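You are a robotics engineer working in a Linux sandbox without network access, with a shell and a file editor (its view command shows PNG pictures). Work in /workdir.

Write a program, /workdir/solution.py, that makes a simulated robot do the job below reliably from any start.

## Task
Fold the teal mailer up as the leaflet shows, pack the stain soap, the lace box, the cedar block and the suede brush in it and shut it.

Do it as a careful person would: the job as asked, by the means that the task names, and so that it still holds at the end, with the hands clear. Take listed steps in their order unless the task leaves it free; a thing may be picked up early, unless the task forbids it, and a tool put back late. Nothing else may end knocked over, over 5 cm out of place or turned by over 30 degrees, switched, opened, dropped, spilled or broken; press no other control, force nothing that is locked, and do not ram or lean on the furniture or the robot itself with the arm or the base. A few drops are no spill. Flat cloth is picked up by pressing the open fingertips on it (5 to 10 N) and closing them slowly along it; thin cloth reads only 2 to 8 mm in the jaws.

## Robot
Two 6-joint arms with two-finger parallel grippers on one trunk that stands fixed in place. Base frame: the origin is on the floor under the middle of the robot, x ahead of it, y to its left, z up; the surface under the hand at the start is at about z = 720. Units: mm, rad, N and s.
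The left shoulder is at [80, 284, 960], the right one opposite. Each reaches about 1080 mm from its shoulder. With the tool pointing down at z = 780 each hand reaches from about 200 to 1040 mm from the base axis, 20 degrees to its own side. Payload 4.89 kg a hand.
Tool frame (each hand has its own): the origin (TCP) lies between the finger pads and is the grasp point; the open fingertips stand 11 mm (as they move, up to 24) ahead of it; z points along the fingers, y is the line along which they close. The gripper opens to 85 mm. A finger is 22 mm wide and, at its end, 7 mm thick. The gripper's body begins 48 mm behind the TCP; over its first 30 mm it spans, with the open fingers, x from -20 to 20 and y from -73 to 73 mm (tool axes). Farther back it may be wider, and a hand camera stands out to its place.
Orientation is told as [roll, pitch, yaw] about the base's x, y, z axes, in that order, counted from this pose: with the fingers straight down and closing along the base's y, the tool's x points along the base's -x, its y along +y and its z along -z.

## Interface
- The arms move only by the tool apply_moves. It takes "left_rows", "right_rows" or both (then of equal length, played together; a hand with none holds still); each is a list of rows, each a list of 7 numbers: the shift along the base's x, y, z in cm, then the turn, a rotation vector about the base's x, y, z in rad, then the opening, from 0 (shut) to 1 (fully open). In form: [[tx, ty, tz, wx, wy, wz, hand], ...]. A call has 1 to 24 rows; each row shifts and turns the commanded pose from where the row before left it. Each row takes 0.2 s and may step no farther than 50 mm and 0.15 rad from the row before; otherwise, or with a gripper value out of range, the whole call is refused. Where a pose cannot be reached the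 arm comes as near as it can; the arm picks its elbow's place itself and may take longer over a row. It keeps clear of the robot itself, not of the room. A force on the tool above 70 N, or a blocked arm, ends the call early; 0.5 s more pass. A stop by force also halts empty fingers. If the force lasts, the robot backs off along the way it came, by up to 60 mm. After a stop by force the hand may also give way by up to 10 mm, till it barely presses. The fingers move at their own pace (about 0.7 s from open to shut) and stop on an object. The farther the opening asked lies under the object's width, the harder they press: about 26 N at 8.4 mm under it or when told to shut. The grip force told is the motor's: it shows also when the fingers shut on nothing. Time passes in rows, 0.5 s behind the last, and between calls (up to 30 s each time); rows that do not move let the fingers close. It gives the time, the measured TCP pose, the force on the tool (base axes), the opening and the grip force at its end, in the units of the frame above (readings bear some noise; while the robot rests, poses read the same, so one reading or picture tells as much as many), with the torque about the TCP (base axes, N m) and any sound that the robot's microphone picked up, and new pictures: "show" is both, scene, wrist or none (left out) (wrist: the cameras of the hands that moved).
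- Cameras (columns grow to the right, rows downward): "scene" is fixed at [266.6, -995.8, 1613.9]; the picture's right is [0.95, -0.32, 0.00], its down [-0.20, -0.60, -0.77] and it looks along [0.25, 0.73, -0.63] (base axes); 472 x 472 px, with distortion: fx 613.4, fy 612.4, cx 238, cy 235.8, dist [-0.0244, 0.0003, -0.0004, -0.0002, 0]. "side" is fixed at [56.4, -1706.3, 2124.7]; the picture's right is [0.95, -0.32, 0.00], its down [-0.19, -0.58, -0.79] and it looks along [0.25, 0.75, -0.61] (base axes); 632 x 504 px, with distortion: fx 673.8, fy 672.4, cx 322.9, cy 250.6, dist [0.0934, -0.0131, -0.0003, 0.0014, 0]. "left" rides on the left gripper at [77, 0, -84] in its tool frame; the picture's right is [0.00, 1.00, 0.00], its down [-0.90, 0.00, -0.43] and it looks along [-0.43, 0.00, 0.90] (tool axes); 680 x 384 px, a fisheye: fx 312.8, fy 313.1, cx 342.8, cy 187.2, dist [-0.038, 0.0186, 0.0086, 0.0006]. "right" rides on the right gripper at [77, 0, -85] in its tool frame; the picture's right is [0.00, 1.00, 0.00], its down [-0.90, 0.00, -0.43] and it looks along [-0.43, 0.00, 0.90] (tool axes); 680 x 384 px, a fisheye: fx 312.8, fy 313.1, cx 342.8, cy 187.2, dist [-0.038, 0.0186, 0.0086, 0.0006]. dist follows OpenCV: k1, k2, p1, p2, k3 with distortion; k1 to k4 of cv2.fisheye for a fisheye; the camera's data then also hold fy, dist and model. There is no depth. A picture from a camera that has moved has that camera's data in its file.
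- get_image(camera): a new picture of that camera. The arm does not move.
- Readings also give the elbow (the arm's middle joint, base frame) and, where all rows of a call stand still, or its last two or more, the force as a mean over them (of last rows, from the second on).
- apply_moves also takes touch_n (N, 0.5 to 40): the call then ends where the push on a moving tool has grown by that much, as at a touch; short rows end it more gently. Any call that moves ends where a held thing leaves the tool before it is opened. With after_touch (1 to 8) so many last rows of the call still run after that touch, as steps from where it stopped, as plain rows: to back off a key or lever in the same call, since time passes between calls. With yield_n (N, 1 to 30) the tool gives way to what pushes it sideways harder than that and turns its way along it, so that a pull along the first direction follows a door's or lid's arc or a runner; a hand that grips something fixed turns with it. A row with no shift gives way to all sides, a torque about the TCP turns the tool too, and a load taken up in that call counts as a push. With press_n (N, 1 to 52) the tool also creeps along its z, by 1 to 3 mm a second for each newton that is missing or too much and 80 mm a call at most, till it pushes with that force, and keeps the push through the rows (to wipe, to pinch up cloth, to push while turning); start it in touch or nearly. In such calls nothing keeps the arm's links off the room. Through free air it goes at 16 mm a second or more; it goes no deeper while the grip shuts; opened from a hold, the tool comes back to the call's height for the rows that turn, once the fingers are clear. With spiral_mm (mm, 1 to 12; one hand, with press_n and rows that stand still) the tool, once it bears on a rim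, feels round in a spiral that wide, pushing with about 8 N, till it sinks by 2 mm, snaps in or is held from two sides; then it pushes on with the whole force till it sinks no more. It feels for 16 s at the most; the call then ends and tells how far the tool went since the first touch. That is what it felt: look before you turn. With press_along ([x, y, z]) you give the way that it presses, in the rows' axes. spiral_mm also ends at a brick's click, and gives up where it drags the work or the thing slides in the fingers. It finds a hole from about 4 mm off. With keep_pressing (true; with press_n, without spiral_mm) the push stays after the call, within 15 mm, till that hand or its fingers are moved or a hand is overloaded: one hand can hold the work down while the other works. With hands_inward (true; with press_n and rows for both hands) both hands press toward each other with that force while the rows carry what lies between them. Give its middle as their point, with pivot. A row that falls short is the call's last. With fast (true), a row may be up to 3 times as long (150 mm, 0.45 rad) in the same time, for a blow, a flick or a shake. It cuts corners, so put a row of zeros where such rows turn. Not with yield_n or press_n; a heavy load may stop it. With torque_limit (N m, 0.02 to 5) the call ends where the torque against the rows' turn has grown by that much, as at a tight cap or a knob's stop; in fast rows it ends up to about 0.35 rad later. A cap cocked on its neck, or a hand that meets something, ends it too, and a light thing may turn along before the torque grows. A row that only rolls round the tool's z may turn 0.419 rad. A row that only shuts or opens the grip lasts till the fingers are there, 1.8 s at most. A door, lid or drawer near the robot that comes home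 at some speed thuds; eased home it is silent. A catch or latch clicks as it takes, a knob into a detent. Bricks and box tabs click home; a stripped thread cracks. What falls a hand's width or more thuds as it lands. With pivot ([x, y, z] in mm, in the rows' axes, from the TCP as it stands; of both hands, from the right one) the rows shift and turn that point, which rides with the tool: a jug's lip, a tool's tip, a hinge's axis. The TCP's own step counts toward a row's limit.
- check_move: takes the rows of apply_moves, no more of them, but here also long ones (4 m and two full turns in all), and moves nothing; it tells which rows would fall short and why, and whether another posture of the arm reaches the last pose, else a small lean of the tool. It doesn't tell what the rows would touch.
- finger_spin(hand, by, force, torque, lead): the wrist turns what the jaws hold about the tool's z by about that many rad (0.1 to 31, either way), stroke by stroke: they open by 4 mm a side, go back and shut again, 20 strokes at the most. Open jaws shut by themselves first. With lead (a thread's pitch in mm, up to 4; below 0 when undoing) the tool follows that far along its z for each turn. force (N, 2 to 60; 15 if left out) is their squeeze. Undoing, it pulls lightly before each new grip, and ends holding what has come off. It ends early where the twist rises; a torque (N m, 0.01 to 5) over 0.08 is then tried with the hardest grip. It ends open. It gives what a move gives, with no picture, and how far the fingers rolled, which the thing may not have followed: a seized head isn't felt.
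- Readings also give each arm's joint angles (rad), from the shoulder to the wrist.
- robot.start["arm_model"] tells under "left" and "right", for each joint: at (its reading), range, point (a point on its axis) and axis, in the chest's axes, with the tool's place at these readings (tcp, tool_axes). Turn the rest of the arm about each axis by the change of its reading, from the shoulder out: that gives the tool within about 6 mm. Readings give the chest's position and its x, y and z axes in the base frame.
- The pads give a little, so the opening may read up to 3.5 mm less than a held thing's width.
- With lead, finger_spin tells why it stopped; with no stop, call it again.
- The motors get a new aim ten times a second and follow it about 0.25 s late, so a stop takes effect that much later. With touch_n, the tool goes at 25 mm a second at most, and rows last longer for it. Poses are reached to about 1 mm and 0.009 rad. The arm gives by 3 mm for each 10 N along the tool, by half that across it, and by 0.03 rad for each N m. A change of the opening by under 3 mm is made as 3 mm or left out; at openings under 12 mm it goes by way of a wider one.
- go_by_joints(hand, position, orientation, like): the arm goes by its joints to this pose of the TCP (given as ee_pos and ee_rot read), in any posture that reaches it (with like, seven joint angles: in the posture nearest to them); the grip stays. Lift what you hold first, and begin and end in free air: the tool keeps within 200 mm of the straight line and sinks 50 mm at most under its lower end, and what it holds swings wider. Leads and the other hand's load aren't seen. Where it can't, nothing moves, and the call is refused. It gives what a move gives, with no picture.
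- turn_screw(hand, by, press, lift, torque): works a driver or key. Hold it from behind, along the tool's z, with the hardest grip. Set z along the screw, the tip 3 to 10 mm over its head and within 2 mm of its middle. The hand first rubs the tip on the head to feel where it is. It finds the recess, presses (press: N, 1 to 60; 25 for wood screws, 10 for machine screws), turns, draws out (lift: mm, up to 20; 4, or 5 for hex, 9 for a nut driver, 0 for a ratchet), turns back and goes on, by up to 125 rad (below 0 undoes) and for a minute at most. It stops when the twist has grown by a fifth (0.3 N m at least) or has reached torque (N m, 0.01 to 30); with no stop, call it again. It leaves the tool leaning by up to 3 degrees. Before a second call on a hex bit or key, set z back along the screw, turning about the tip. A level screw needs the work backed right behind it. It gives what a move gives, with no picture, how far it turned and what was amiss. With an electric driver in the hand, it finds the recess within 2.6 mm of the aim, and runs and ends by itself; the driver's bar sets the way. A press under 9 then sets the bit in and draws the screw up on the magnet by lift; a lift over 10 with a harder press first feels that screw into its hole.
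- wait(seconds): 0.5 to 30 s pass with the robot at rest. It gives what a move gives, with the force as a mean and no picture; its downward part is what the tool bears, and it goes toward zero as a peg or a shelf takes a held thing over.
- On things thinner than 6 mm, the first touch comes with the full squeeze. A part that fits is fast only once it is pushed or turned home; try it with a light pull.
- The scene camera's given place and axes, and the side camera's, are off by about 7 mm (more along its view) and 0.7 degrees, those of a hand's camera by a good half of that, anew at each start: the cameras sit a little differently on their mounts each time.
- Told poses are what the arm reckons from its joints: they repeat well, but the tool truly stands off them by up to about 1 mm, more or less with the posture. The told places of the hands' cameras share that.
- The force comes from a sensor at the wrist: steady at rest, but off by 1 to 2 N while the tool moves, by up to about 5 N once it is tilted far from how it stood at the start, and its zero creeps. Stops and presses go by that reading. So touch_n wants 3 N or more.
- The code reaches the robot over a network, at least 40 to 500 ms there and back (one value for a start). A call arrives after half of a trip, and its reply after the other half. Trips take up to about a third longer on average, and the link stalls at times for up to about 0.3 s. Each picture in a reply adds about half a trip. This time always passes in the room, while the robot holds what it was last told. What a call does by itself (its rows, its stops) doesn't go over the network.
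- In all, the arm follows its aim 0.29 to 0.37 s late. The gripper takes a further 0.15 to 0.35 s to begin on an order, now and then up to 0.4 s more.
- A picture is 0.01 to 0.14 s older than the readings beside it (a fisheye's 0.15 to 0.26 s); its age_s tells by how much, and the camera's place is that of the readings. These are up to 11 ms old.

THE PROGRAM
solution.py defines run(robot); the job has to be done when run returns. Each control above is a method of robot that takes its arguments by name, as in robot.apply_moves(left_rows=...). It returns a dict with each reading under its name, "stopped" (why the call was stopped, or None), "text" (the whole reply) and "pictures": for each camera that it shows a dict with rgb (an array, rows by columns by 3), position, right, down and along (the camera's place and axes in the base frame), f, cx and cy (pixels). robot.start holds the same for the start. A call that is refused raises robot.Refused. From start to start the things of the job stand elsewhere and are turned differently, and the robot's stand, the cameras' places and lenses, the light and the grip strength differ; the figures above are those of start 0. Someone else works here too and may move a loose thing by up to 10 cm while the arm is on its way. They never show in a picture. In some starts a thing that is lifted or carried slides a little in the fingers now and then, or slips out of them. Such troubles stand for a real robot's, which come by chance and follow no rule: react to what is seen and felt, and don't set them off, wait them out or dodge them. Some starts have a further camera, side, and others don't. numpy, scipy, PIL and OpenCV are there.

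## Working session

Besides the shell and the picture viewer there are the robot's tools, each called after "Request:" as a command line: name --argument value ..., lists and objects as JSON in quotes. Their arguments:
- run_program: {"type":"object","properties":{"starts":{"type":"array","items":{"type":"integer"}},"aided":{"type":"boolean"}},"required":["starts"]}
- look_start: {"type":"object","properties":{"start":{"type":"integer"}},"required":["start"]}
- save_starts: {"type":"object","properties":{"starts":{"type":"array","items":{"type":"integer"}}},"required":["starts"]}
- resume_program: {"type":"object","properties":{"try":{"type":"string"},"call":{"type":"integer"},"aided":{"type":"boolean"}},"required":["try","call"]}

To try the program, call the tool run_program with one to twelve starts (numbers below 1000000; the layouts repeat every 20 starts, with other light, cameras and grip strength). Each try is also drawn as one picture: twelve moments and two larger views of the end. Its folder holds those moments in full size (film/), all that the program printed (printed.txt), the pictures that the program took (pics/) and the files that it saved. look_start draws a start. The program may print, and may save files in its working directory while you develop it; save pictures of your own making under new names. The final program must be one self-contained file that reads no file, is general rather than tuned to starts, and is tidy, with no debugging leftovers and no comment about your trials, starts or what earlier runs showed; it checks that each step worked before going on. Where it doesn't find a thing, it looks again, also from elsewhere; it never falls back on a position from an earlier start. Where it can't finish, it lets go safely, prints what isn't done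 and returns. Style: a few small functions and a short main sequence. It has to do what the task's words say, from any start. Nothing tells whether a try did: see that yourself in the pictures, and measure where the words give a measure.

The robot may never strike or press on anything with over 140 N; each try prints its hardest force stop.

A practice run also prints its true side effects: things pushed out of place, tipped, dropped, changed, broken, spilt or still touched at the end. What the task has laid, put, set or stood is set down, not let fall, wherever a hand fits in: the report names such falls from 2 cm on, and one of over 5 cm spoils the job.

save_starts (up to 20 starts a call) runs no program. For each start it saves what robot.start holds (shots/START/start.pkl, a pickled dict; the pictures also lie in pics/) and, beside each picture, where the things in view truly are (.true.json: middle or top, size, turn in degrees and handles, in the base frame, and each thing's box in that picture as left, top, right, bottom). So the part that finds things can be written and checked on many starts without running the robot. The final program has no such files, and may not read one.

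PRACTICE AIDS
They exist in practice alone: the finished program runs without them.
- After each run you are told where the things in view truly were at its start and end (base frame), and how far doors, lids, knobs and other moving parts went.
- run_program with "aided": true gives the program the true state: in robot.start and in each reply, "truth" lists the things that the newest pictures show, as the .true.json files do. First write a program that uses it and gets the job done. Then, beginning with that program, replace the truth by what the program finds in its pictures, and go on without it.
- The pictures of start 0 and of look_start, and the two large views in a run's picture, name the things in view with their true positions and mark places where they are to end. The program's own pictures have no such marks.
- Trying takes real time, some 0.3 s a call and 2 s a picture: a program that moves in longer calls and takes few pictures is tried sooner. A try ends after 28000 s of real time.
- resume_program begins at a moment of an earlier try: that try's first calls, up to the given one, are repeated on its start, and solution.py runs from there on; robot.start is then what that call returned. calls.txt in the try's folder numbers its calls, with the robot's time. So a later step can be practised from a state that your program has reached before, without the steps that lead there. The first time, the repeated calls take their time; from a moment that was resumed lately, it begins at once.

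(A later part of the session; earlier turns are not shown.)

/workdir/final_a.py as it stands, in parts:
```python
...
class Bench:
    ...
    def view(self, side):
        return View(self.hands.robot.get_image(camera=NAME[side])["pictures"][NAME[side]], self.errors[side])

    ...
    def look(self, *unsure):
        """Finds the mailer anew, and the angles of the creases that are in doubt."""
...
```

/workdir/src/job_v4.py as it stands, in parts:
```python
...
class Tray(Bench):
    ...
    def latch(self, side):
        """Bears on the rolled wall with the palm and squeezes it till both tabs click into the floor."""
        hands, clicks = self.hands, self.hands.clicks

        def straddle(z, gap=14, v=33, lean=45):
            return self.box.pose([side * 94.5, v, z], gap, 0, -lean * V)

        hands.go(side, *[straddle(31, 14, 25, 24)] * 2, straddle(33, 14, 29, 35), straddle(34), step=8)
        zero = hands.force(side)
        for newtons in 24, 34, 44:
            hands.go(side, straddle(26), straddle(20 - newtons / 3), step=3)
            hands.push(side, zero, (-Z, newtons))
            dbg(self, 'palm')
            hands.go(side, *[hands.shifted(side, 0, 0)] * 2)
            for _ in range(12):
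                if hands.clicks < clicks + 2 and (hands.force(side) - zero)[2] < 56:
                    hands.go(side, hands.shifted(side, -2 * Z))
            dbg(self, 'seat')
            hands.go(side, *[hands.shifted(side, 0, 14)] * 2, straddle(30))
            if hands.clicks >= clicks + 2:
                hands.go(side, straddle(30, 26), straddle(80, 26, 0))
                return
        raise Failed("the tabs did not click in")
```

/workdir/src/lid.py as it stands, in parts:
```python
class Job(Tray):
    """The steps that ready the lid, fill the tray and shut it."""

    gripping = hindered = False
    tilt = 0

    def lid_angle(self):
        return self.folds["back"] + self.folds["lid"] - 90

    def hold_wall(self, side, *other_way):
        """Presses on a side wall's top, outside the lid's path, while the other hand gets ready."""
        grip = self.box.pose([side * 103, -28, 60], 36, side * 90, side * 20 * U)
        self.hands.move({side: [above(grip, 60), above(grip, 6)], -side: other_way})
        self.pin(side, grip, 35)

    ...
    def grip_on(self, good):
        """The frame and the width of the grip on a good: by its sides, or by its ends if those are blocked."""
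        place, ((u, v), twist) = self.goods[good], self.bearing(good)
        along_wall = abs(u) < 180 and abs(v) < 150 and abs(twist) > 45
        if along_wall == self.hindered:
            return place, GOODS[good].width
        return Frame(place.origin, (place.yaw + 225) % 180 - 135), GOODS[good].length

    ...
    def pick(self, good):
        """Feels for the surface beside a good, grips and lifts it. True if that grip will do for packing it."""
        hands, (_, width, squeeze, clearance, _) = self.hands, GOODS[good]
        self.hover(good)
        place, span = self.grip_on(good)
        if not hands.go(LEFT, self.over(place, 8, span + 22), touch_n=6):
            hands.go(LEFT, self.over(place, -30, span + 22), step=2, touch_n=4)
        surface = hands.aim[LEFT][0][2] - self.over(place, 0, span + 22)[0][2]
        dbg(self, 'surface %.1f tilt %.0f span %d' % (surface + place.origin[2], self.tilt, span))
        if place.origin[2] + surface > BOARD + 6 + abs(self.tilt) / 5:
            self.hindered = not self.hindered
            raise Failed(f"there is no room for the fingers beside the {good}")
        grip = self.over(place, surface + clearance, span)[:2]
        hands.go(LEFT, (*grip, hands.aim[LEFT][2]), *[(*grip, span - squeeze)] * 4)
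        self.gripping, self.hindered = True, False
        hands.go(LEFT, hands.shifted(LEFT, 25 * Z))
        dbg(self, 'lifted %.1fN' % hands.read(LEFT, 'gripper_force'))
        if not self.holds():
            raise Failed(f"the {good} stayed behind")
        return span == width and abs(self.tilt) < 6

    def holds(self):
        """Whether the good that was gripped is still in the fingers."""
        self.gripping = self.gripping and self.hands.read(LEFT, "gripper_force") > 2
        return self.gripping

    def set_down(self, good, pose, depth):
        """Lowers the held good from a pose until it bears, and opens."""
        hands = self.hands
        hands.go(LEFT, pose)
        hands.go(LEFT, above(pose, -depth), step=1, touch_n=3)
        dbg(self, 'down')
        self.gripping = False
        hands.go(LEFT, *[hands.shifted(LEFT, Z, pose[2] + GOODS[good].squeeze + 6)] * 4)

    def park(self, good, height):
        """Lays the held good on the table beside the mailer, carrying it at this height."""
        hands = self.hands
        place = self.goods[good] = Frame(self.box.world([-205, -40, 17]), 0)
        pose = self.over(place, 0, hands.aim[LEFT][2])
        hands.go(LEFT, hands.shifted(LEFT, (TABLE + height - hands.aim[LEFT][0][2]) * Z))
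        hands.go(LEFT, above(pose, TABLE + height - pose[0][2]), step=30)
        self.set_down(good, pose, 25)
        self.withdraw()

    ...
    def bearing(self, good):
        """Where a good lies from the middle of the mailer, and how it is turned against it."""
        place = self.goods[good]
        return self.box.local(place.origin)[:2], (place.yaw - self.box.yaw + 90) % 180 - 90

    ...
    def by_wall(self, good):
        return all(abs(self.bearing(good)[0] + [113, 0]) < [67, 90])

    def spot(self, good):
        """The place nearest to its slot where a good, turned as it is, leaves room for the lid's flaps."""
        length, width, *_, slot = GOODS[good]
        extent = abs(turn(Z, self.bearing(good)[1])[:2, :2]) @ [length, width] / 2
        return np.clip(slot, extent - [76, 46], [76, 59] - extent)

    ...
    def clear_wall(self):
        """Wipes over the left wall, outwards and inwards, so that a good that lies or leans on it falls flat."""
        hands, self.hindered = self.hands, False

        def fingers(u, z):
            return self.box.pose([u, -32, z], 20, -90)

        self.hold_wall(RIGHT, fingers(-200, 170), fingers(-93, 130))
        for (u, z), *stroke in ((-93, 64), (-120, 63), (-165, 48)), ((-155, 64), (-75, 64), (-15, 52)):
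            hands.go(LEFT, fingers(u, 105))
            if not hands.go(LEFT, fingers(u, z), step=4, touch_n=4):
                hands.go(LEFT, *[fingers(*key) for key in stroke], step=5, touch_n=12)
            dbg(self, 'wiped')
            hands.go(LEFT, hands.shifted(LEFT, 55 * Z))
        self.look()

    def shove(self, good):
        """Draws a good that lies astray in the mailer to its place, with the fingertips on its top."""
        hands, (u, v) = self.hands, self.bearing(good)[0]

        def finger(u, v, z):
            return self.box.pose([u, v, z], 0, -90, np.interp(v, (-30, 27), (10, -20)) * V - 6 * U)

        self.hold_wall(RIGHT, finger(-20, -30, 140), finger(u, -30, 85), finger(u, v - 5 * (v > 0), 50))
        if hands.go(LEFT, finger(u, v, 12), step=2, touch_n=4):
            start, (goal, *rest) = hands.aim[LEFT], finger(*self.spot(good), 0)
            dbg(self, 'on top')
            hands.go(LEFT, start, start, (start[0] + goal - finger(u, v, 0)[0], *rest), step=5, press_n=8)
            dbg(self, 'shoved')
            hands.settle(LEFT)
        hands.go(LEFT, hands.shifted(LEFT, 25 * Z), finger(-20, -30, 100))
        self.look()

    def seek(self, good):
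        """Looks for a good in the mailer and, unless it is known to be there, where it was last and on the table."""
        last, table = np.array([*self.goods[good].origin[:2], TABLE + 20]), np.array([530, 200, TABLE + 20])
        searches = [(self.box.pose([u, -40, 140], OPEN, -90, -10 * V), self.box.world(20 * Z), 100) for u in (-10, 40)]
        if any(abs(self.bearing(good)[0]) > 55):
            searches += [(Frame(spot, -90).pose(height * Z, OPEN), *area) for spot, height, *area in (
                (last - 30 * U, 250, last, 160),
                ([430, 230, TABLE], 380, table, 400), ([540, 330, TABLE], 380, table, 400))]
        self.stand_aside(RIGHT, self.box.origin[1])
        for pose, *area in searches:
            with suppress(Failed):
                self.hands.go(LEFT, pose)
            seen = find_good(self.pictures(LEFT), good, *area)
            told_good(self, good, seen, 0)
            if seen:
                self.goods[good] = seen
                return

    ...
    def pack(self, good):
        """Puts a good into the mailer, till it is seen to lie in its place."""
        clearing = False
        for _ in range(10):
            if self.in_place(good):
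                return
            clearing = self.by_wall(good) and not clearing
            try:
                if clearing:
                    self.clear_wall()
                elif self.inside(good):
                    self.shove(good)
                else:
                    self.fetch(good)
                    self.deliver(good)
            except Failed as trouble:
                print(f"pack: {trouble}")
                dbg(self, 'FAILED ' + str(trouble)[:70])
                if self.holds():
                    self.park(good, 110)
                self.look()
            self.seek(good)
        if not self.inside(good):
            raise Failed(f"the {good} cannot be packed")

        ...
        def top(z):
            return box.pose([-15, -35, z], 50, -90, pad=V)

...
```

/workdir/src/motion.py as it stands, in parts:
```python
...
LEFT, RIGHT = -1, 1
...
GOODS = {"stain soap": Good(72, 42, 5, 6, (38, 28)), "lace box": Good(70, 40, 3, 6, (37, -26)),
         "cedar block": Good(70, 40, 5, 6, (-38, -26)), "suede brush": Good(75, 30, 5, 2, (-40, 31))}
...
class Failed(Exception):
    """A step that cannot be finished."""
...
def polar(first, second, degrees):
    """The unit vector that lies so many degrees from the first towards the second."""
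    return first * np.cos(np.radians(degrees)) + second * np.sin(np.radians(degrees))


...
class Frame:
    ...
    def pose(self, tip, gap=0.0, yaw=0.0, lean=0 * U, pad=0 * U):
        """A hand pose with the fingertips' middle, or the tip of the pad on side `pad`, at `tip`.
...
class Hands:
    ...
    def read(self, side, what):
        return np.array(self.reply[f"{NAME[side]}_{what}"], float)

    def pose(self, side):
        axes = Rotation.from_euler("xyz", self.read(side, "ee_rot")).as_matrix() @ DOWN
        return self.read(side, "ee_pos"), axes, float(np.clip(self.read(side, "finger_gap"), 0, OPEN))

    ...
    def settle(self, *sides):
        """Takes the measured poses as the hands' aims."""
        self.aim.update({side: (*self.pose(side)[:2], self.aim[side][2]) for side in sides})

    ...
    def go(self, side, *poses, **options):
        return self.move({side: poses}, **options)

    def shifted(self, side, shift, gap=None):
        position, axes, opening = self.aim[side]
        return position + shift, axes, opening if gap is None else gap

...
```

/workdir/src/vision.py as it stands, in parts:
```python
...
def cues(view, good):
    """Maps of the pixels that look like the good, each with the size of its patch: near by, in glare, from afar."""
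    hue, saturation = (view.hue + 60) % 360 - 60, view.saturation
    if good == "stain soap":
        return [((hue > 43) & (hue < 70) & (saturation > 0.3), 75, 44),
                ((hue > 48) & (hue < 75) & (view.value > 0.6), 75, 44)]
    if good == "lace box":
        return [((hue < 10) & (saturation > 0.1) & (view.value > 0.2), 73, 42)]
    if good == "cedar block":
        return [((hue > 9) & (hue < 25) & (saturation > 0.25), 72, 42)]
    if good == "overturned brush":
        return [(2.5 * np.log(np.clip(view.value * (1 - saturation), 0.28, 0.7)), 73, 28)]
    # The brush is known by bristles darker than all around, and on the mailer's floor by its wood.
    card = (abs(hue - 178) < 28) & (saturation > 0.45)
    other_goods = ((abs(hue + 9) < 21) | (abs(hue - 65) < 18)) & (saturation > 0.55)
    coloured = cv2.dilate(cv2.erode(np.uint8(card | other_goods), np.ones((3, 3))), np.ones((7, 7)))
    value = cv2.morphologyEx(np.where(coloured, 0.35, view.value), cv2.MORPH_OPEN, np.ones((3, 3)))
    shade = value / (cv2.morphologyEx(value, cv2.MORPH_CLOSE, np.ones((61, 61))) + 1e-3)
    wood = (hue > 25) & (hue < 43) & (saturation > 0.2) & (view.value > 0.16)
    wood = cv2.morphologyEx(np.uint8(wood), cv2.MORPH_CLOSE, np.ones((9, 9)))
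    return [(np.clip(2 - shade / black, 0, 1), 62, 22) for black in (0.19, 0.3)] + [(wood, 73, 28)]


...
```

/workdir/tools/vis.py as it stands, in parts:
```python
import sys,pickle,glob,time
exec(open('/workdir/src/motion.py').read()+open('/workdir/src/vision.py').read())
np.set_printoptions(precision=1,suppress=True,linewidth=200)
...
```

```bash
cd /workdir; python3 - <<'E'
def rep(a,b):
    global s
    assert s.count(a)==1,a
    s=s.replace(a,b)
p='/workdir/src/vision.py'; s=open(p).read()
rep('''        return [(2.5 * np.log(np.clip(view.value * (1 - saturation), 0.28, 0.7)), 73, 28)]
''','''        wood = (abs(hue - 34) < 14) & (saturation > 0.15) & (view.value > 0.4)
        pale = 5 * np.log(view.value * (1 - saturation / 2) + 1e-3)
        return [(np.where(wood, pale, np.median(pale[wood])), 73, 28)]
''')
open(p,'w').write(s)
p='/workdir/src/lid.py'; s=open(p).read()
rep('''        place, ((u, v), twist) = self.goods[good], self.bearing(good)
        along_wall = abs(u) < 180 and abs(v) < 150 and abs(twist) > 45
        if along_wall == self.hindered:
            return place, GOODS[good].width
''','''        place = self.goods[good]
        if not self.hindered:
            return place, GOODS[good].width
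''')
rep('''[113, 0]) < [67, 90])''','''[116, 0]) < [70, 150])''')
rep('''        hands, self.hindered = self.hands, False

''','''        hands = self.hands

''')
rep("step=5, touch_n=12)","step=5, touch_n=20)")
a=s.index('    def shove(self, good):'); b=s.index('    def seek(self, good):')
s=s[:a]+'''    def shove(self, good, goal):
        """Draws a good that lies in or beside the mailer to a place, with the fingertips on its top."""
        hands, (u, v) = self.hands, self.bearing(good)[0]

        def finger(u, v, z):
            return self.box.pose([u, v, z], 0, -90, np.interp(v, (-30, 27), (10, -20)) * V - 6 * U)

        self.hold_wall(RIGHT, finger(min(u, -20), -30, 140), finger(u, -30, 85))
        if (hands.go(LEFT, finger(u, v - 5 * (v > 0), 50), step=5, touch_n=8)
                or hands.go(LEFT, finger(u, v, 10), step=2, touch_n=4)):
            start, (end, *rest) = hands.aim[LEFT], finger(*goal, 0)
            dbg(self, 'on top')
            hands.go(LEFT, start, start, (start[0] + end - finger(u, v, 0)[0], *rest), step=5, press_n=8)
            dbg(self, 'shoved')
            hands.settle(LEFT)
        hands.go(LEFT, hands.shifted(LEFT, 25 * Z), finger(min(goal[0], -20), -30, 100))
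        self.look()

    def pull_clear(self, good):
        """Draws a good on the table away from the mailer, and sideways, which tips over one that stands on edge."""
        (u, v), twist = self.bearing(good)
        self.shove(good, [min(u, -230), v] - 35 * np.sign(twist + 45) * polar(V, -U, twist)[:2])
        self.missed = self.hindered = False

'''+s[b:]
rep('''                    self.shove(good)
''','''                    self.shove(good, self.spot(good))
                elif self.by_wall(good) or self.missed and abs(self.bearing(good)[0][0] + 200) < 100:
                    self.pull_clear(good)
''')
rep('''        if not self.holds():
            raise Failed(f"the {good} stayed behind")''','''        self.missed = not self.holds()
        if self.missed:
            raise Failed(f"the {good} stayed behind")''')
rep("    gripping = hindered = False","    gripping = hindered = missed = False")
rep("        for _ in range(10):\n            if self.in_place","        for _ in range(12):\n            if self.in_place")
open(p,'w').write(s)
E
sed -n '/def pull_clear/,/def shut_lid/p' src/lid.py
```

```text
    def pull_clear(self, good):
        """Draws a good on the table away from the mailer, and sideways, which tips over one that stands on edge."""
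        (u, v), twist = self.bearing(good)
        self.shove(good, [min(u, -230), v] - 35 * np.sign(twist + 45) * polar(V, -U, twist)[:2])
        self.missed = self.hindered = False

    def seek(self, good):
        """Looks for a good in the mailer and, unless it is known to be there, where it was last and on the table."""
        last, table = np.array([*self.goods[good].origin[:2], TABLE + 20]), np.array([530, 200, TABLE + 20])
        searches = [(self.box.pose([u, -40, 140], OPEN, -90, -10 * V), self.box.world(20 * Z), 100) for u in (-10, 40)]
        if any(abs(self.bearing(good)[0]) > 55):
            searches += [(Frame(spot, -90).pose(height * Z, OPEN), *area) for spot, height, *area in (
                (last - 30 * U, 250, last, 160),
                ([430, 230, TABLE], 380, table, 400), ([540, 330, TABLE], 380, table, 400))]
        self.stand_aside(RIGHT, self.box.origin[1])
        for pose, *area in searches:
            with suppress(Failed):
                self.hands.go(LEFT, pose)
            seen = find_good(self.pictures(LEFT), good, *area)
            told_good(self, good, seen, 0)
            if seen:
                self.goods[good] = seen
                return

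    def fetch(self, good):
        """Picks a good up. One that could only be taken awkwardly is laid down and taken anew."""
        self.stand_aside(RIGHT, self.box.origin[1])
        self.hands.go(LEFT, self.box.pose([-200, -60, 170], OPEN, -90))
        for _ in range(3):
            if self.pick(good):
                return
            self.park(good, 64)
        raise Failed(f"there is no good grip on the {good}")

    def pack(self, good):
        """Puts a good into the mailer, till it is seen to lie in its place."""
        clearing = False
        for _ in range(12):
            if self.in_place(good):
                return
            clearing = self.by_wall(good) and not clearing
            try:
                if clearing:
                    self.clear_wall()
                elif self.inside(good):
                    self.shove(good, self.spot(good))
                elif self.by_wall(good) or self.missed and abs(self.bearing(good)[0][0] + 200) < 100:
                    self.pull_clear(good)
                else:
                    self.fetch(good)
                    self.deliver(good)
            except Failed as trouble:
                print(f"pack: {trouble}")
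                dbg(self, 'FAILED ' + str(trouble)[:70])
                if self.holds():
                    self.park(good, 110)
                self.look()
            self.seek(good)
        if not self.inside(good):
            raise Failed(f"the {good} cannot be packed")

    def shut_lid(self):
```

```bash
cd /workdir && ls && wc -l src/*.py && cat mk && cat tools/final.py && cat src/job.py
```

```text
__pycache__
exp
final_a.py
lg
mk
out
pics
runs
shots
sim
solution.py
src
start0
tools
    76 src/dev.py
    49 src/dev_v2.py
   367 src/job.py
   246 src/job_v1.py
   367 src/job_v10.py
   246 src/job_v2.py
   340 src/job_v3.py
   347 src/job_v4.py
   360 src/job_v5.py
   360 src/job_v6.py
   360 src/job_v7.py
   364 src/job_v8.py
   367 src/job_v9.py
   361 src/lid.py
   124 src/lid_v1.py
   311 src/lid_v10.py
   124 src/lid_v2.py
   221 src/lid_v3.py
   242 src/lid_v4.py
   279 src/lid_v5.py
   298 src/lid_v6.py
   302 src/lid_v7.py
   321 src/lid_v8.py
   311 src/lid_v9.py
   198 src/motion.py
   120 src/motion_v1.py
   194 src/motion_v10.py
   127 src/motion_v2.py
   145 src/motion_v3.py
   145 src/motion_v4.py
   151 src/motion_v6.py
   150 src/motion_v7.py
   151 src/motion_v8.py
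   194 src/motion_v9.py
   252 src/vision.py
   246 src/vision_v10.py
   183 src/vision_v2.py
   198 src/vision_v3.py
   215 src/vision_v4.py
   222 src/vision_v5.py
   235 src/vision_v6.py
   235 src/vision_v7.py
   235 src/vision_v8.py
   246 src/vision_v9.py
 10585 total
#!/bin/bash
cd /workdir; cat src/motion.py src/vision.py src/job.py src/lid.py src/dev.py ${1:+exp/state.py exp/$1.py} > solution.py; python3 -m py_compile solution.py
import re
text=''.join(open('/workdir/src/%s.py'%n).read() for n in ('motion','vision','job','lid'))
out=[l for l in text.split('\n') if not re.match(r'\s*(dbg\(|told\(|told_good\(|note\(|ARC\.|SEEN[\[ ])',l)]
open('/workdir/solution.py','w').write('\n'.join(out))


# The job

class Bench:
    """The hands, their cameras, and what is known of the mailer and the goods."""

    def __init__(self, robot):
        self.hands, self.attempt = Hands(robot), 0
        self.errors = {side: np.zeros(6) for side in NAME}
        self.box, self.folds, self.goods, self.leaflet_x = None, dict.fromkeys(PANELS, 0), {}, None
        self.loose = {"front", "back", "lid", "tuck"}

    def view(self, side):
        return View(self.hands.robot.get_image(camera=NAME[side])["pictures"][NAME[side]], self.errors[side])

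    def pictures(self, *sides):
        self.hands.wait(0.5)
        return [self.view(side) for side in sides]

    def withdraw(self):
        """Lets go and draws each hand that is low back along its fingers."""
        ways = {}
        for side in NAME:
            (position, axes, asked), gap = self.hands.aim[side], self.hands.pose(side)[2]
            if position[2] < TABLE + 130:
                gap = min(OPEN, gap + 12) if gap > asked + 2.5 else asked
                ways[side] = [(position, axes, gap)] * 2 + [(position - 70 * axes[:, 2] + 15 * Z, axes, gap)]
        with suppress(Failed):
            self.hands.move(ways)

    def lookouts(self, shift=0 * U):
        """Pictures of the mailer from both sides."""
        x, y, _ = self.box.world(85 * V) - 85 * U
        stand, tip = Frame([max(x, 400), y, TABLE], -90), shift - 70 * V + 260 * Z
        self.withdraw()
        with suppress(Failed):
            self.hands.move({side: [stand.pose(tip + side * 170 * U, OPEN, side * 65, side * 10 * U)] for side in NAME})
        views = self.pictures(*NAME)
        self.hands.settle(*filter(self.hands.askew, NAME))
        return views

    def stand_aside(self, side, *ys):
        """Takes an idle hand out of the way of work at these places."""
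        y = -side * (max(-side * y for y in ys) + 330)
        self.hands.go(side, Frame([380, y, TABLE], -90).pose(260 * Z, OPEN, side * 65, side * 10 * U))

    def overlook(self, x, y, height):
        """Pictures of the table from high above."""
        self.hands.move({side: [Frame([x, 0, TABLE], -90).pose([side * y, 0, height], OPEN)] for side in NAME})
        return self.pictures(*NAME)

    def survey(self):
        """Finds the flat mailer, the goods and the leaflet, and gauges the cameras on the mailer."""
        views = []
        for place in (430, 230, 420), (540, 260, 380), (380, 170, 480):
            views += self.overlook(*place)
            self.box, _, fit = locate(views, Frame([500, -70, TABLE], -90), self.folds)
            for good in GOODS:
                others = [place.origin for place in self.goods.values() if place]
                around = (np.mean(others, 0), 240) if others else (np.array([560, 300, BOARD + 17]), 400)
                self.goods[good] = find_good(views, good, *around)
            told(self, 'survey', views, fit)
            if fit > WELL_SEEN and all(self.goods.values()):
                break
        else:
            raise Failed("the mailer and the goods are not all to be seen")
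        near = self.lookouts(150 * V - 30 * Z) + self.lookouts()
        box = locate(near, self.box, self.folds)[0]
        unmoved = np.linalg.norm(box.origin - self.box.origin) < 12
        self.box = refine(near + views * int(unmoved), box, self.folds, [], list(self.errors.values()))[0]
        told(self, 'gauged', near, 0)
        self.leaflet_x = leaflet_foot(views + near, self.box)

    def look(self, *unsure):
        """Finds the mailer anew, and the angles of the creases that are in doubt."""
        views = []
        for shift in 0 * U, 60 * V + 50 * Z, -40 * V + 90 * Z:
            views += self.lookouts(shift)
            box, folds, fit = locate(views, self.box, self.folds, self.loose, unsure)
            if fit > WELL_SEEN:
                self.box, self.folds = box, folds
                told(self, 'look', views, fit)
                return
        raise Failed("the mailer is not to be seen")

    def fold(self, action, expected, *arguments):
        """Does a step until the creases are seen to stand at about the expected angles."""
        for self.attempt in range(7):
            try:
                action(*arguments)
                self.folds.update(expected)
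            except Failed as trouble:
                print(f"{action.__name__}: {trouble}")
                dbg(self, 'FAILED ' + str(trouble)[:70])
            self.look(*expected)
            if all(self.folds[crease] > angle - 12 for crease, angle in expected.items()):
                self.folds.update({crease: angle for crease, angle in expected.items() if crease not in self.loose})
                return
        raise Failed(f"the step '{action.__name__.replace('_', ' ')}' does not work")


class Tray(Bench):
    """The steps that fold the flat mailer into an open tray."""

    def floor_grip(self, side, u=30, v=-3):
        """A hold on the floor that leaves the other side free."""
        return Frame(self.box.world(side * u * U + v * V), -90).pose(8 * Z, 20, side * 90, side * 27 * U)

    def onto(self, grip):
        """The way down to a hold on the floor: from the front, as the lid may overhang it."""
        return [(grip[0] + self.box.axes @ [0, -25, 90], *grip[1:]), above(grip, 6)]

    def pin(self, side, pose, newtons):
        """Presses the mailer on the table with the fingertips."""
        hands = self.hands
        hands.go(side, above(pose, 5))
        zero = hands.force(side)
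        hands.go(side, above(pose, -0.27 * newtons), step=2.5)
        if not hands.push(side, zero, (-Z, newtons)):
            raise Failed("no hold on the mailer")

    def peel(self, side, grip, hinge, out, length, start, newtons=21, end=55):
        """Butts the shut fingers on the edge of a panel, `start` degrees off the table, and lifts it by friction."""
        hands, box = self.hands, self.box
        outward, start = box.axes @ out, start * (start > 6)

        def finger(reach, height, angle=0):
            tip = hinge * [1, 1, 0] + height * Z + (12 if out[1] else 8) * out + reach * polar(out, Z, angle)
            return box.pose(tip, 0, 0, -2 * out)

        def place(pose):
            return (pose[0] - finger(0, 0)[0]) @ np.c_[outward, Z]

        hands.move({side: [finger(length + 8, 90), finger(length + 8, 4)], -side: self.onto(grip)})
        zero, edge = hands.force(side), length * np.cos(np.radians(start))
        on_table = hands.go(side, finger(length + 8, -4), step=1, touch_n=3)
        low = place(hands.aim[side])[1] - 0.7 if on_table else (-3, 0.8)[self.attempt % 2]
        self.pin(-side, grip, 45 if out[1] else 38)
        hands.go(side, finger(length + 8, low), finger(edge - 2, low), step=2.5)
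        hands.push(side, zero, (-outward, newtons), *[(-Z, 2.5)] * on_table)
        dbg(self, 'pushed low %.1f' % low)
        if (hands.force(side) - zero) @ outward < newtons / 2:
            raise Failed("the fingers missed the panel's edge")
        if out[1]:
            box = self.box = Frame(box.origin + (place(hands.pose(side))[0] - edge) * outward, box.yaw)
        reach, low = place(hands.aim[side])
        radius, low = reach / np.cos(np.radians(start)), low - reach * np.tan(np.radians(start))
        feed = 1.1
        for angles in np.array_split(np.linspace(start + 1, end, 36), 6):
            radii = radius - feed * np.linspace(0.5, 1, len(angles))
            hands.go(side, *[finger(r, low, angle) for r, angle in zip(radii, angles)])
            thrust = (hands.force(side) - zero) @ polar(outward, Z, angles[-1])
            ARC.append('%d:%.0f/%.0f' % (angles[-1], thrust, (hands.force(side) - zero) @ polar(outward, Z, angles[-1] - 90)))
            if thrust < 2:
                raise Failed("the panel slipped off the fingers")
            radius, feed = radii[-1], np.clip(0.2 * (newtons - thrust) + 0.2, -1, 2)
        hands.go(side, finger(length + 3, 0, end - 7), finger(length + 16 + 8 * abs(out[0]), 0, 32), step=15)
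        dbg(self, 'peeled')

    def crease(self, side, way, inward):
        """Pushes a wall over as far as it goes and lets the crease set."""
        hands, zero = self.hands, self.hands.force(side)
        hands.go(side, *way)
        over = self.box.axes @ polar(inward, -Z, 47)
        for _ in range(3):
            if (zero - hands.force(side)) @ over < 6.5:
                hands.go(side, hands.shifted(side, 2 * over))
        dbg(self, 'over')
        hands.wait(10)

    def free_hand(self):
        """The hand on whose side the front wall lies, else the left."""
        return RIGHT if np.cos(np.radians(self.box.yaw)) > 0.57 else LEFT

    def front_wall(self):
        """Peels the front wall off the table and creases it."""
        hands, side = self.hands, self.free_hand()
        hinge, grip = np.array([side * 21, -61.5, 1.5]), self.floor_grip(-side, -10, 38)

        def finger(point, angle):
            return self.box.pose(point - 11 * V, 0, 0, -min(15, angle / 6) * V)

        if self.folds["front"] < 22:
            self.peel(side, grip, hinge, -V, 57.5, self.folds["front"])
        else:
            hands.move({side: [finger(hinge - 65 * V + 90 * Z, 0)], -side: self.onto(grip)})
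            self.pin(-side, grip, 45)
        hands.go(side, finger(hinge - 65 * V + 4 * Z, 0))
        self.crease(side, [finger(chain(hinge, -V, (54, a)) - 18 * Z, a) for a in range(25, 86, 10)]
                    + [finger(chain(hinge, -V, (44, a), (3, -90)), a) for a in range(95, 136, 10)], V)
        hands.go(side, *[finger(chain(hinge, -V, (47, a), (3, -90)), a) for a in (120, 100, 80, 60)],
                 finger(hinge - 30 * V + 90 * Z, 0))

    def slide_to(self, x, y):
        """Takes the mailer by its front wall and slides it to a place, with its lid pointing ahead."""
        for tolerance in 15, 15, 25, 40, 60:
            shift, swing = [x, y, TABLE] - self.box.origin, (90 - self.box.yaw) % 360 - 180
            if np.linalg.norm(shift) < tolerance and abs(swing) < tolerance / 3:
                return
            side, yaw = self.free_hand(), 90 if swing > 20 else -90
            frames = [Frame(self.box.origin + part * shift, self.box.yaw + turned * swing)
                      for part, turned in between((0, 0), (0.6, 0.15), (1, 1), count=3)]

            def pinch(frame, gap):
                return frame.pose(-62 * V + 28 * Z, gap, yaw)

            with suppress(Failed):
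                self.stand_aside(-side, self.box.origin[1], y)
                self.hands.go(side, above(pinch(self.box, 50), 90), pinch(self.box, 50), *[pinch(self.box, 0)] * 2)
                self.box = frames[-1]
                self.hands.go(side, *[pinch(frame, 0) for frame in frames], step=20)
            self.hands.go(side, *[self.hands.shifted(side, 0, 40)] * 3)
            self.look()
        raise Failed("the mailer cannot be slid into place")

    def lift_lid(self):
        """Peels the tuck flap off the table and lifts lid and back wall by it."""
        hands, hinge = self.hands, np.array([0, 61.5, 1.5])

        def finger(point, lean=10):
            return self.box.pose(point + 11 * V, 0, 0, lean * V + 10 * U)

        if self.folds["back"] < 10 and self.folds["tuck"] < 20:
            self.peel(RIGHT, self.floor_grip(LEFT, 40, 165), hinge + 177.8 * V, V, 50.7, self.folds["tuck"])
            self.folds["tuck"] = 23
            hands.go(LEFT, hands.shifted(LEFT, 90 * Z))
        else:
            hands.go(RIGHT, finger(hinge + 231 * V + 150 * Z))
        grip = self.flap_grip()
        hands.move({LEFT: [above(grip, 80), above(grip, 6)], RIGHT: [finger(hinge + 231 * V + 4 * Z)]})
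        self.pin(LEFT, grip, 35)
        way = []
        for wall, lid, tuck in between((0, 0, 28), (4, 4, 36), (30, 8, 32), (70, 10, 30), (112, 10, 30), count=4):
            edge = chain(hinge, V, (58.2, wall), (119.6, lid), (50.7, tuck))
            way.append(finger(edge - 20 * polar(V, Z, max(90, wall + lid + tuck)), min(25, 10 + wall / 4)))
        hands.go(RIGHT, *way, step=20)
        hands.wait(2)
        dbg(self, 'raised')
        hands.go(RIGHT, finger(hinge - 90 * V + 265 * Z, 20))

    def flap_grip(self):
        """A hold on the flat left side wall, out of the lid's way."""
        return self.box.pose(-178 * U + 7 * Z, OPEN, -90, -22 * U)

    def back_wall(self):
        """Creases the raised back wall from behind, under the lid."""
        hands, box, hinge = self.hands, self.box, np.array([20, 61.5, 1.5])

        def finger(point, lean):
            return box.pose(point + 7 * V, 0, 90, lean * V + 10 * U)

        grip = self.flap_grip()
        hands.move({LEFT: [above(grip, 80), above(grip, 6)], RIGHT: [finger(hinge + 215 * V - 20 * U + 255 * Z, 8)]})
        self.pin(LEFT, grip, 35)
        hands.go(RIGHT, finger(hinge + 215 * V - 20 * U + 100 * Z, 8), finger(hinge + 100 * V + 45 * Z, 50))
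        way = [finger(chain(hinge, V, (46, a), (4, -90)) - 5 * V + 3 * Z, 50) for a in range(34, 139, 8)]
        self.crease(RIGHT, way, -V)
        hands.go(RIGHT, *way[:2:-2], finger(hinge + 80 * V + 40 * U + 70 * Z, 45),
                 box.pose(200 * U + 100 * V + 120 * Z, 0, 90, 20 * U))

    def ears(self, side):
        """Turns both ears of a side inwards, then sets the walls that they pressed back upright."""
        hands, box = self.hands, self.box
        out, grip = side * U, self.floor_grip(-side)
        hands.move({side: [box.pose(190 * out - 40 * V + 90 * Z, 0, side * 90, 40 * out)],
                    -side: self.onto(grip)})
        self.pin(-side, grip, 20)
        for inward in V, -V:
            def finger(angle, radius=40):
                face = polar(out, inward, angle - 90)
                clear = 8 * abs(face @ U) + 7 * abs(face @ V) + 1
                tip = 95 * out - 65 * inward + radius * polar(out, inward, angle) + clear * face
                return box.pose(tip + (11 + 9 * np.sin(np.radians(angle))) * Z, 0, side * 90,
                                40 * out + 28 * max(0, face @ inward) * inward)

            way = [finger(a) for a in range(-15, 166, 15)]
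            hands.go(side, finger(20, 85), finger(-10, 85), *way)
            hands.wait(2)
            hands.go(side, *way[-2:5:-2], finger(55, 60))
        back = (165, 40, 60), (165, 130, 125), (118, 130, 125), *[(118, 66, 130)] * 2, (118, 100, 130), (165, 100, 125)
        front = (165, -105, 60), (80, -100, 42), *[(80, -70, 42)] * 2, (80, -95, 42), (150, -95, 70)
        hands.go(side, *[box.pose([side * u, v, z], 0, side * 90, 55 * out) for u, v, z in back + front])

    def side_wall(self, side):
        """Raises a side wall and rolls its inner half over the ears with one finger of the open hand."""
        hands, box = self.hands, self.box
        out, grip = side * U, self.floor_grip(-side)
        base = 98.3 * out + 1.5 * Z

        def finger(point, gap, outward, risen=1, pad=-out):
            return box.pose(point + risen * (25 * V + Z), gap, 0, outward * out - 24 * risen * V, pad)

        flap = self.folds[side, "top"] + self.folds[side, "inner"]
        lifted = flap + self.folds[side, "outer"]
        if lifted < 25:
            self.peel(side, grip, base + 61.7 * out, out, 58, lifted, 12, 62)
        else:
            hands.move({side: [finger(base + 145 * out + 90 * Z, 0, 10, 0)], -side: self.onto(grip)})
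            self.pin(-side, grip, 38)
        roll = [finger(82 * out + 92 * Z, 58, 8), finger(66 * out + 88 * Z, 58, 8), finger(55 * out + 78 * Z, 62, 5)]
        for angle, outer in zip(range(0, 76, 15), (114, 110, 104, 103, 103, 103)):
            point = 93 * out + 66 * Z + (42 - angle / 12) * polar(-out, -Z, angle)
            roll.append(finger(point, outer - point @ out, 0))
        if flap < 65:
            way = [finger(base + 142 * out + 3 * Z, 0, 22, 0)]
            keys = (0, 26, 0, 22, 14), (0, 44, 0, 38, 32), (40, 38, 15, 28, 32), (90, 38, 55, 8, 26)
            for wall, top, gap, outward, depth in between(*keys, count=5):
                # The flap's edge has to stay above the shoulder on the finger's back.
                edge = chain(base, out, (58.4, wall), (6.7, top / 5), (54.6, top * 4 / 5))
                shoulder = edge - depth * polar(out, Z, max(90 - outward, wall + top))
                tip = shoulder - 7 * polar(Z, out, outward) + 16 * polar(out, -Z, outward)
                way.append(finger(tip + max(0, 4.5 - tip[2]) * Z, gap, outward, (wall / 90) ** 2))
        else:
            # A flap that is folded over already goes between the fingers, and the outer one raises the wall.
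            keys = (110, 22, OPEN, 45), (48, 30, OPEN, 45), (48, 60, OPEN, 45), (48, 90, OPEN, 40), (48, 90, 58, 27)
            way = [finger(chain(base, out, (radius, wall), (2, -90)), gap, outward, pad=out)
                   for radius, wall, gap, outward in between(*keys, count=3)]
            roll = roll[5:]
        hands.go(side, *way, step=20 if flap > 65 else 45)
        dbg(self, 'raised')
        self.folds.update({(side, "outer"): 90, (side, "top"): 92, (side, "inner"): 88})
        hands.clicks = 0
        hands.go(side, *roll, step=4)
        dbg(self, 'roll')
        self.latch(side)
        self.folds.update(front=90, back=90)
        self.loose -= {"front", "back"}

    def latch(self, side):
        """Bears on the rolled wall with the palm and squeezes it till both tabs click into the floor."""
        hands = self.hands

        def straddle(z, gap=14, v=33, lean=45):
            return self.box.pose([side * 94.5, v, z], gap, 0, -lean * V)

        hands.go(side, *[straddle(31, 14, 25, 24)] * 2, straddle(33, 14, 29, 35), straddle(34), step=8)
        zero = hands.force(side)
        for newtons in 24, 34, 44, 44, 44:
            hands.go(side, straddle(26), straddle(20 - newtons / 3), step=3)
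            hands.push(side, zero, (-Z, newtons))
            dbg(self, 'palm')
            if hands.clicks >= 2:
                break
            with suppress(Failed):
                hands.go(side, *[hands.shifted(side, 0, 0)] * 2)
                for _ in range(16):
                    if hands.clicks < 2 and (hands.force(side) - zero)[2] < 56:
                        hands.go(side, hands.shifted(side, -1.5 * Z))
                dbg(self, 'seat')
                hands.go(side, *[hands.shifted(side, 0, 14)] * 2, straddle(30))
        hands.go(side, straddle(30), straddle(30, 26), straddle(70, 26, 5, 35), straddle(125, 26, -15, 10))
        if hands.clicks < 2:
            raise Failed("the tabs did not click in")

    def fold_tray(self):
        """Folds the four walls, sliding the mailer to where it keeps clear of the leaflet and the goods."""
        goods_y = min(good.origin[1] for good in self.goods.values())
        self.fold(self.front_wall, {"front": 80})
        self.slide_to(np.clip(self.leaflet_x - 345, 295, 540), min(goods_y - 300, -80))
        self.fold(self.lift_lid, {"back": 53})
        self.fold(self.back_wall, {"back": 80})
        self.slide_to(np.clip(self.leaflet_x - 230, 470, 540), min(goods_y - 370, -80))
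        for side in RIGHT, LEFT:
            self.fold(self.ears, {(side, "front ear"): 89, (side, "back ear"): 89}, side)
        for side in LEFT, RIGHT:
            self.fold(self.side_wall, {(side, "outer"): 90, (side, "inner"): 88}, side)
```

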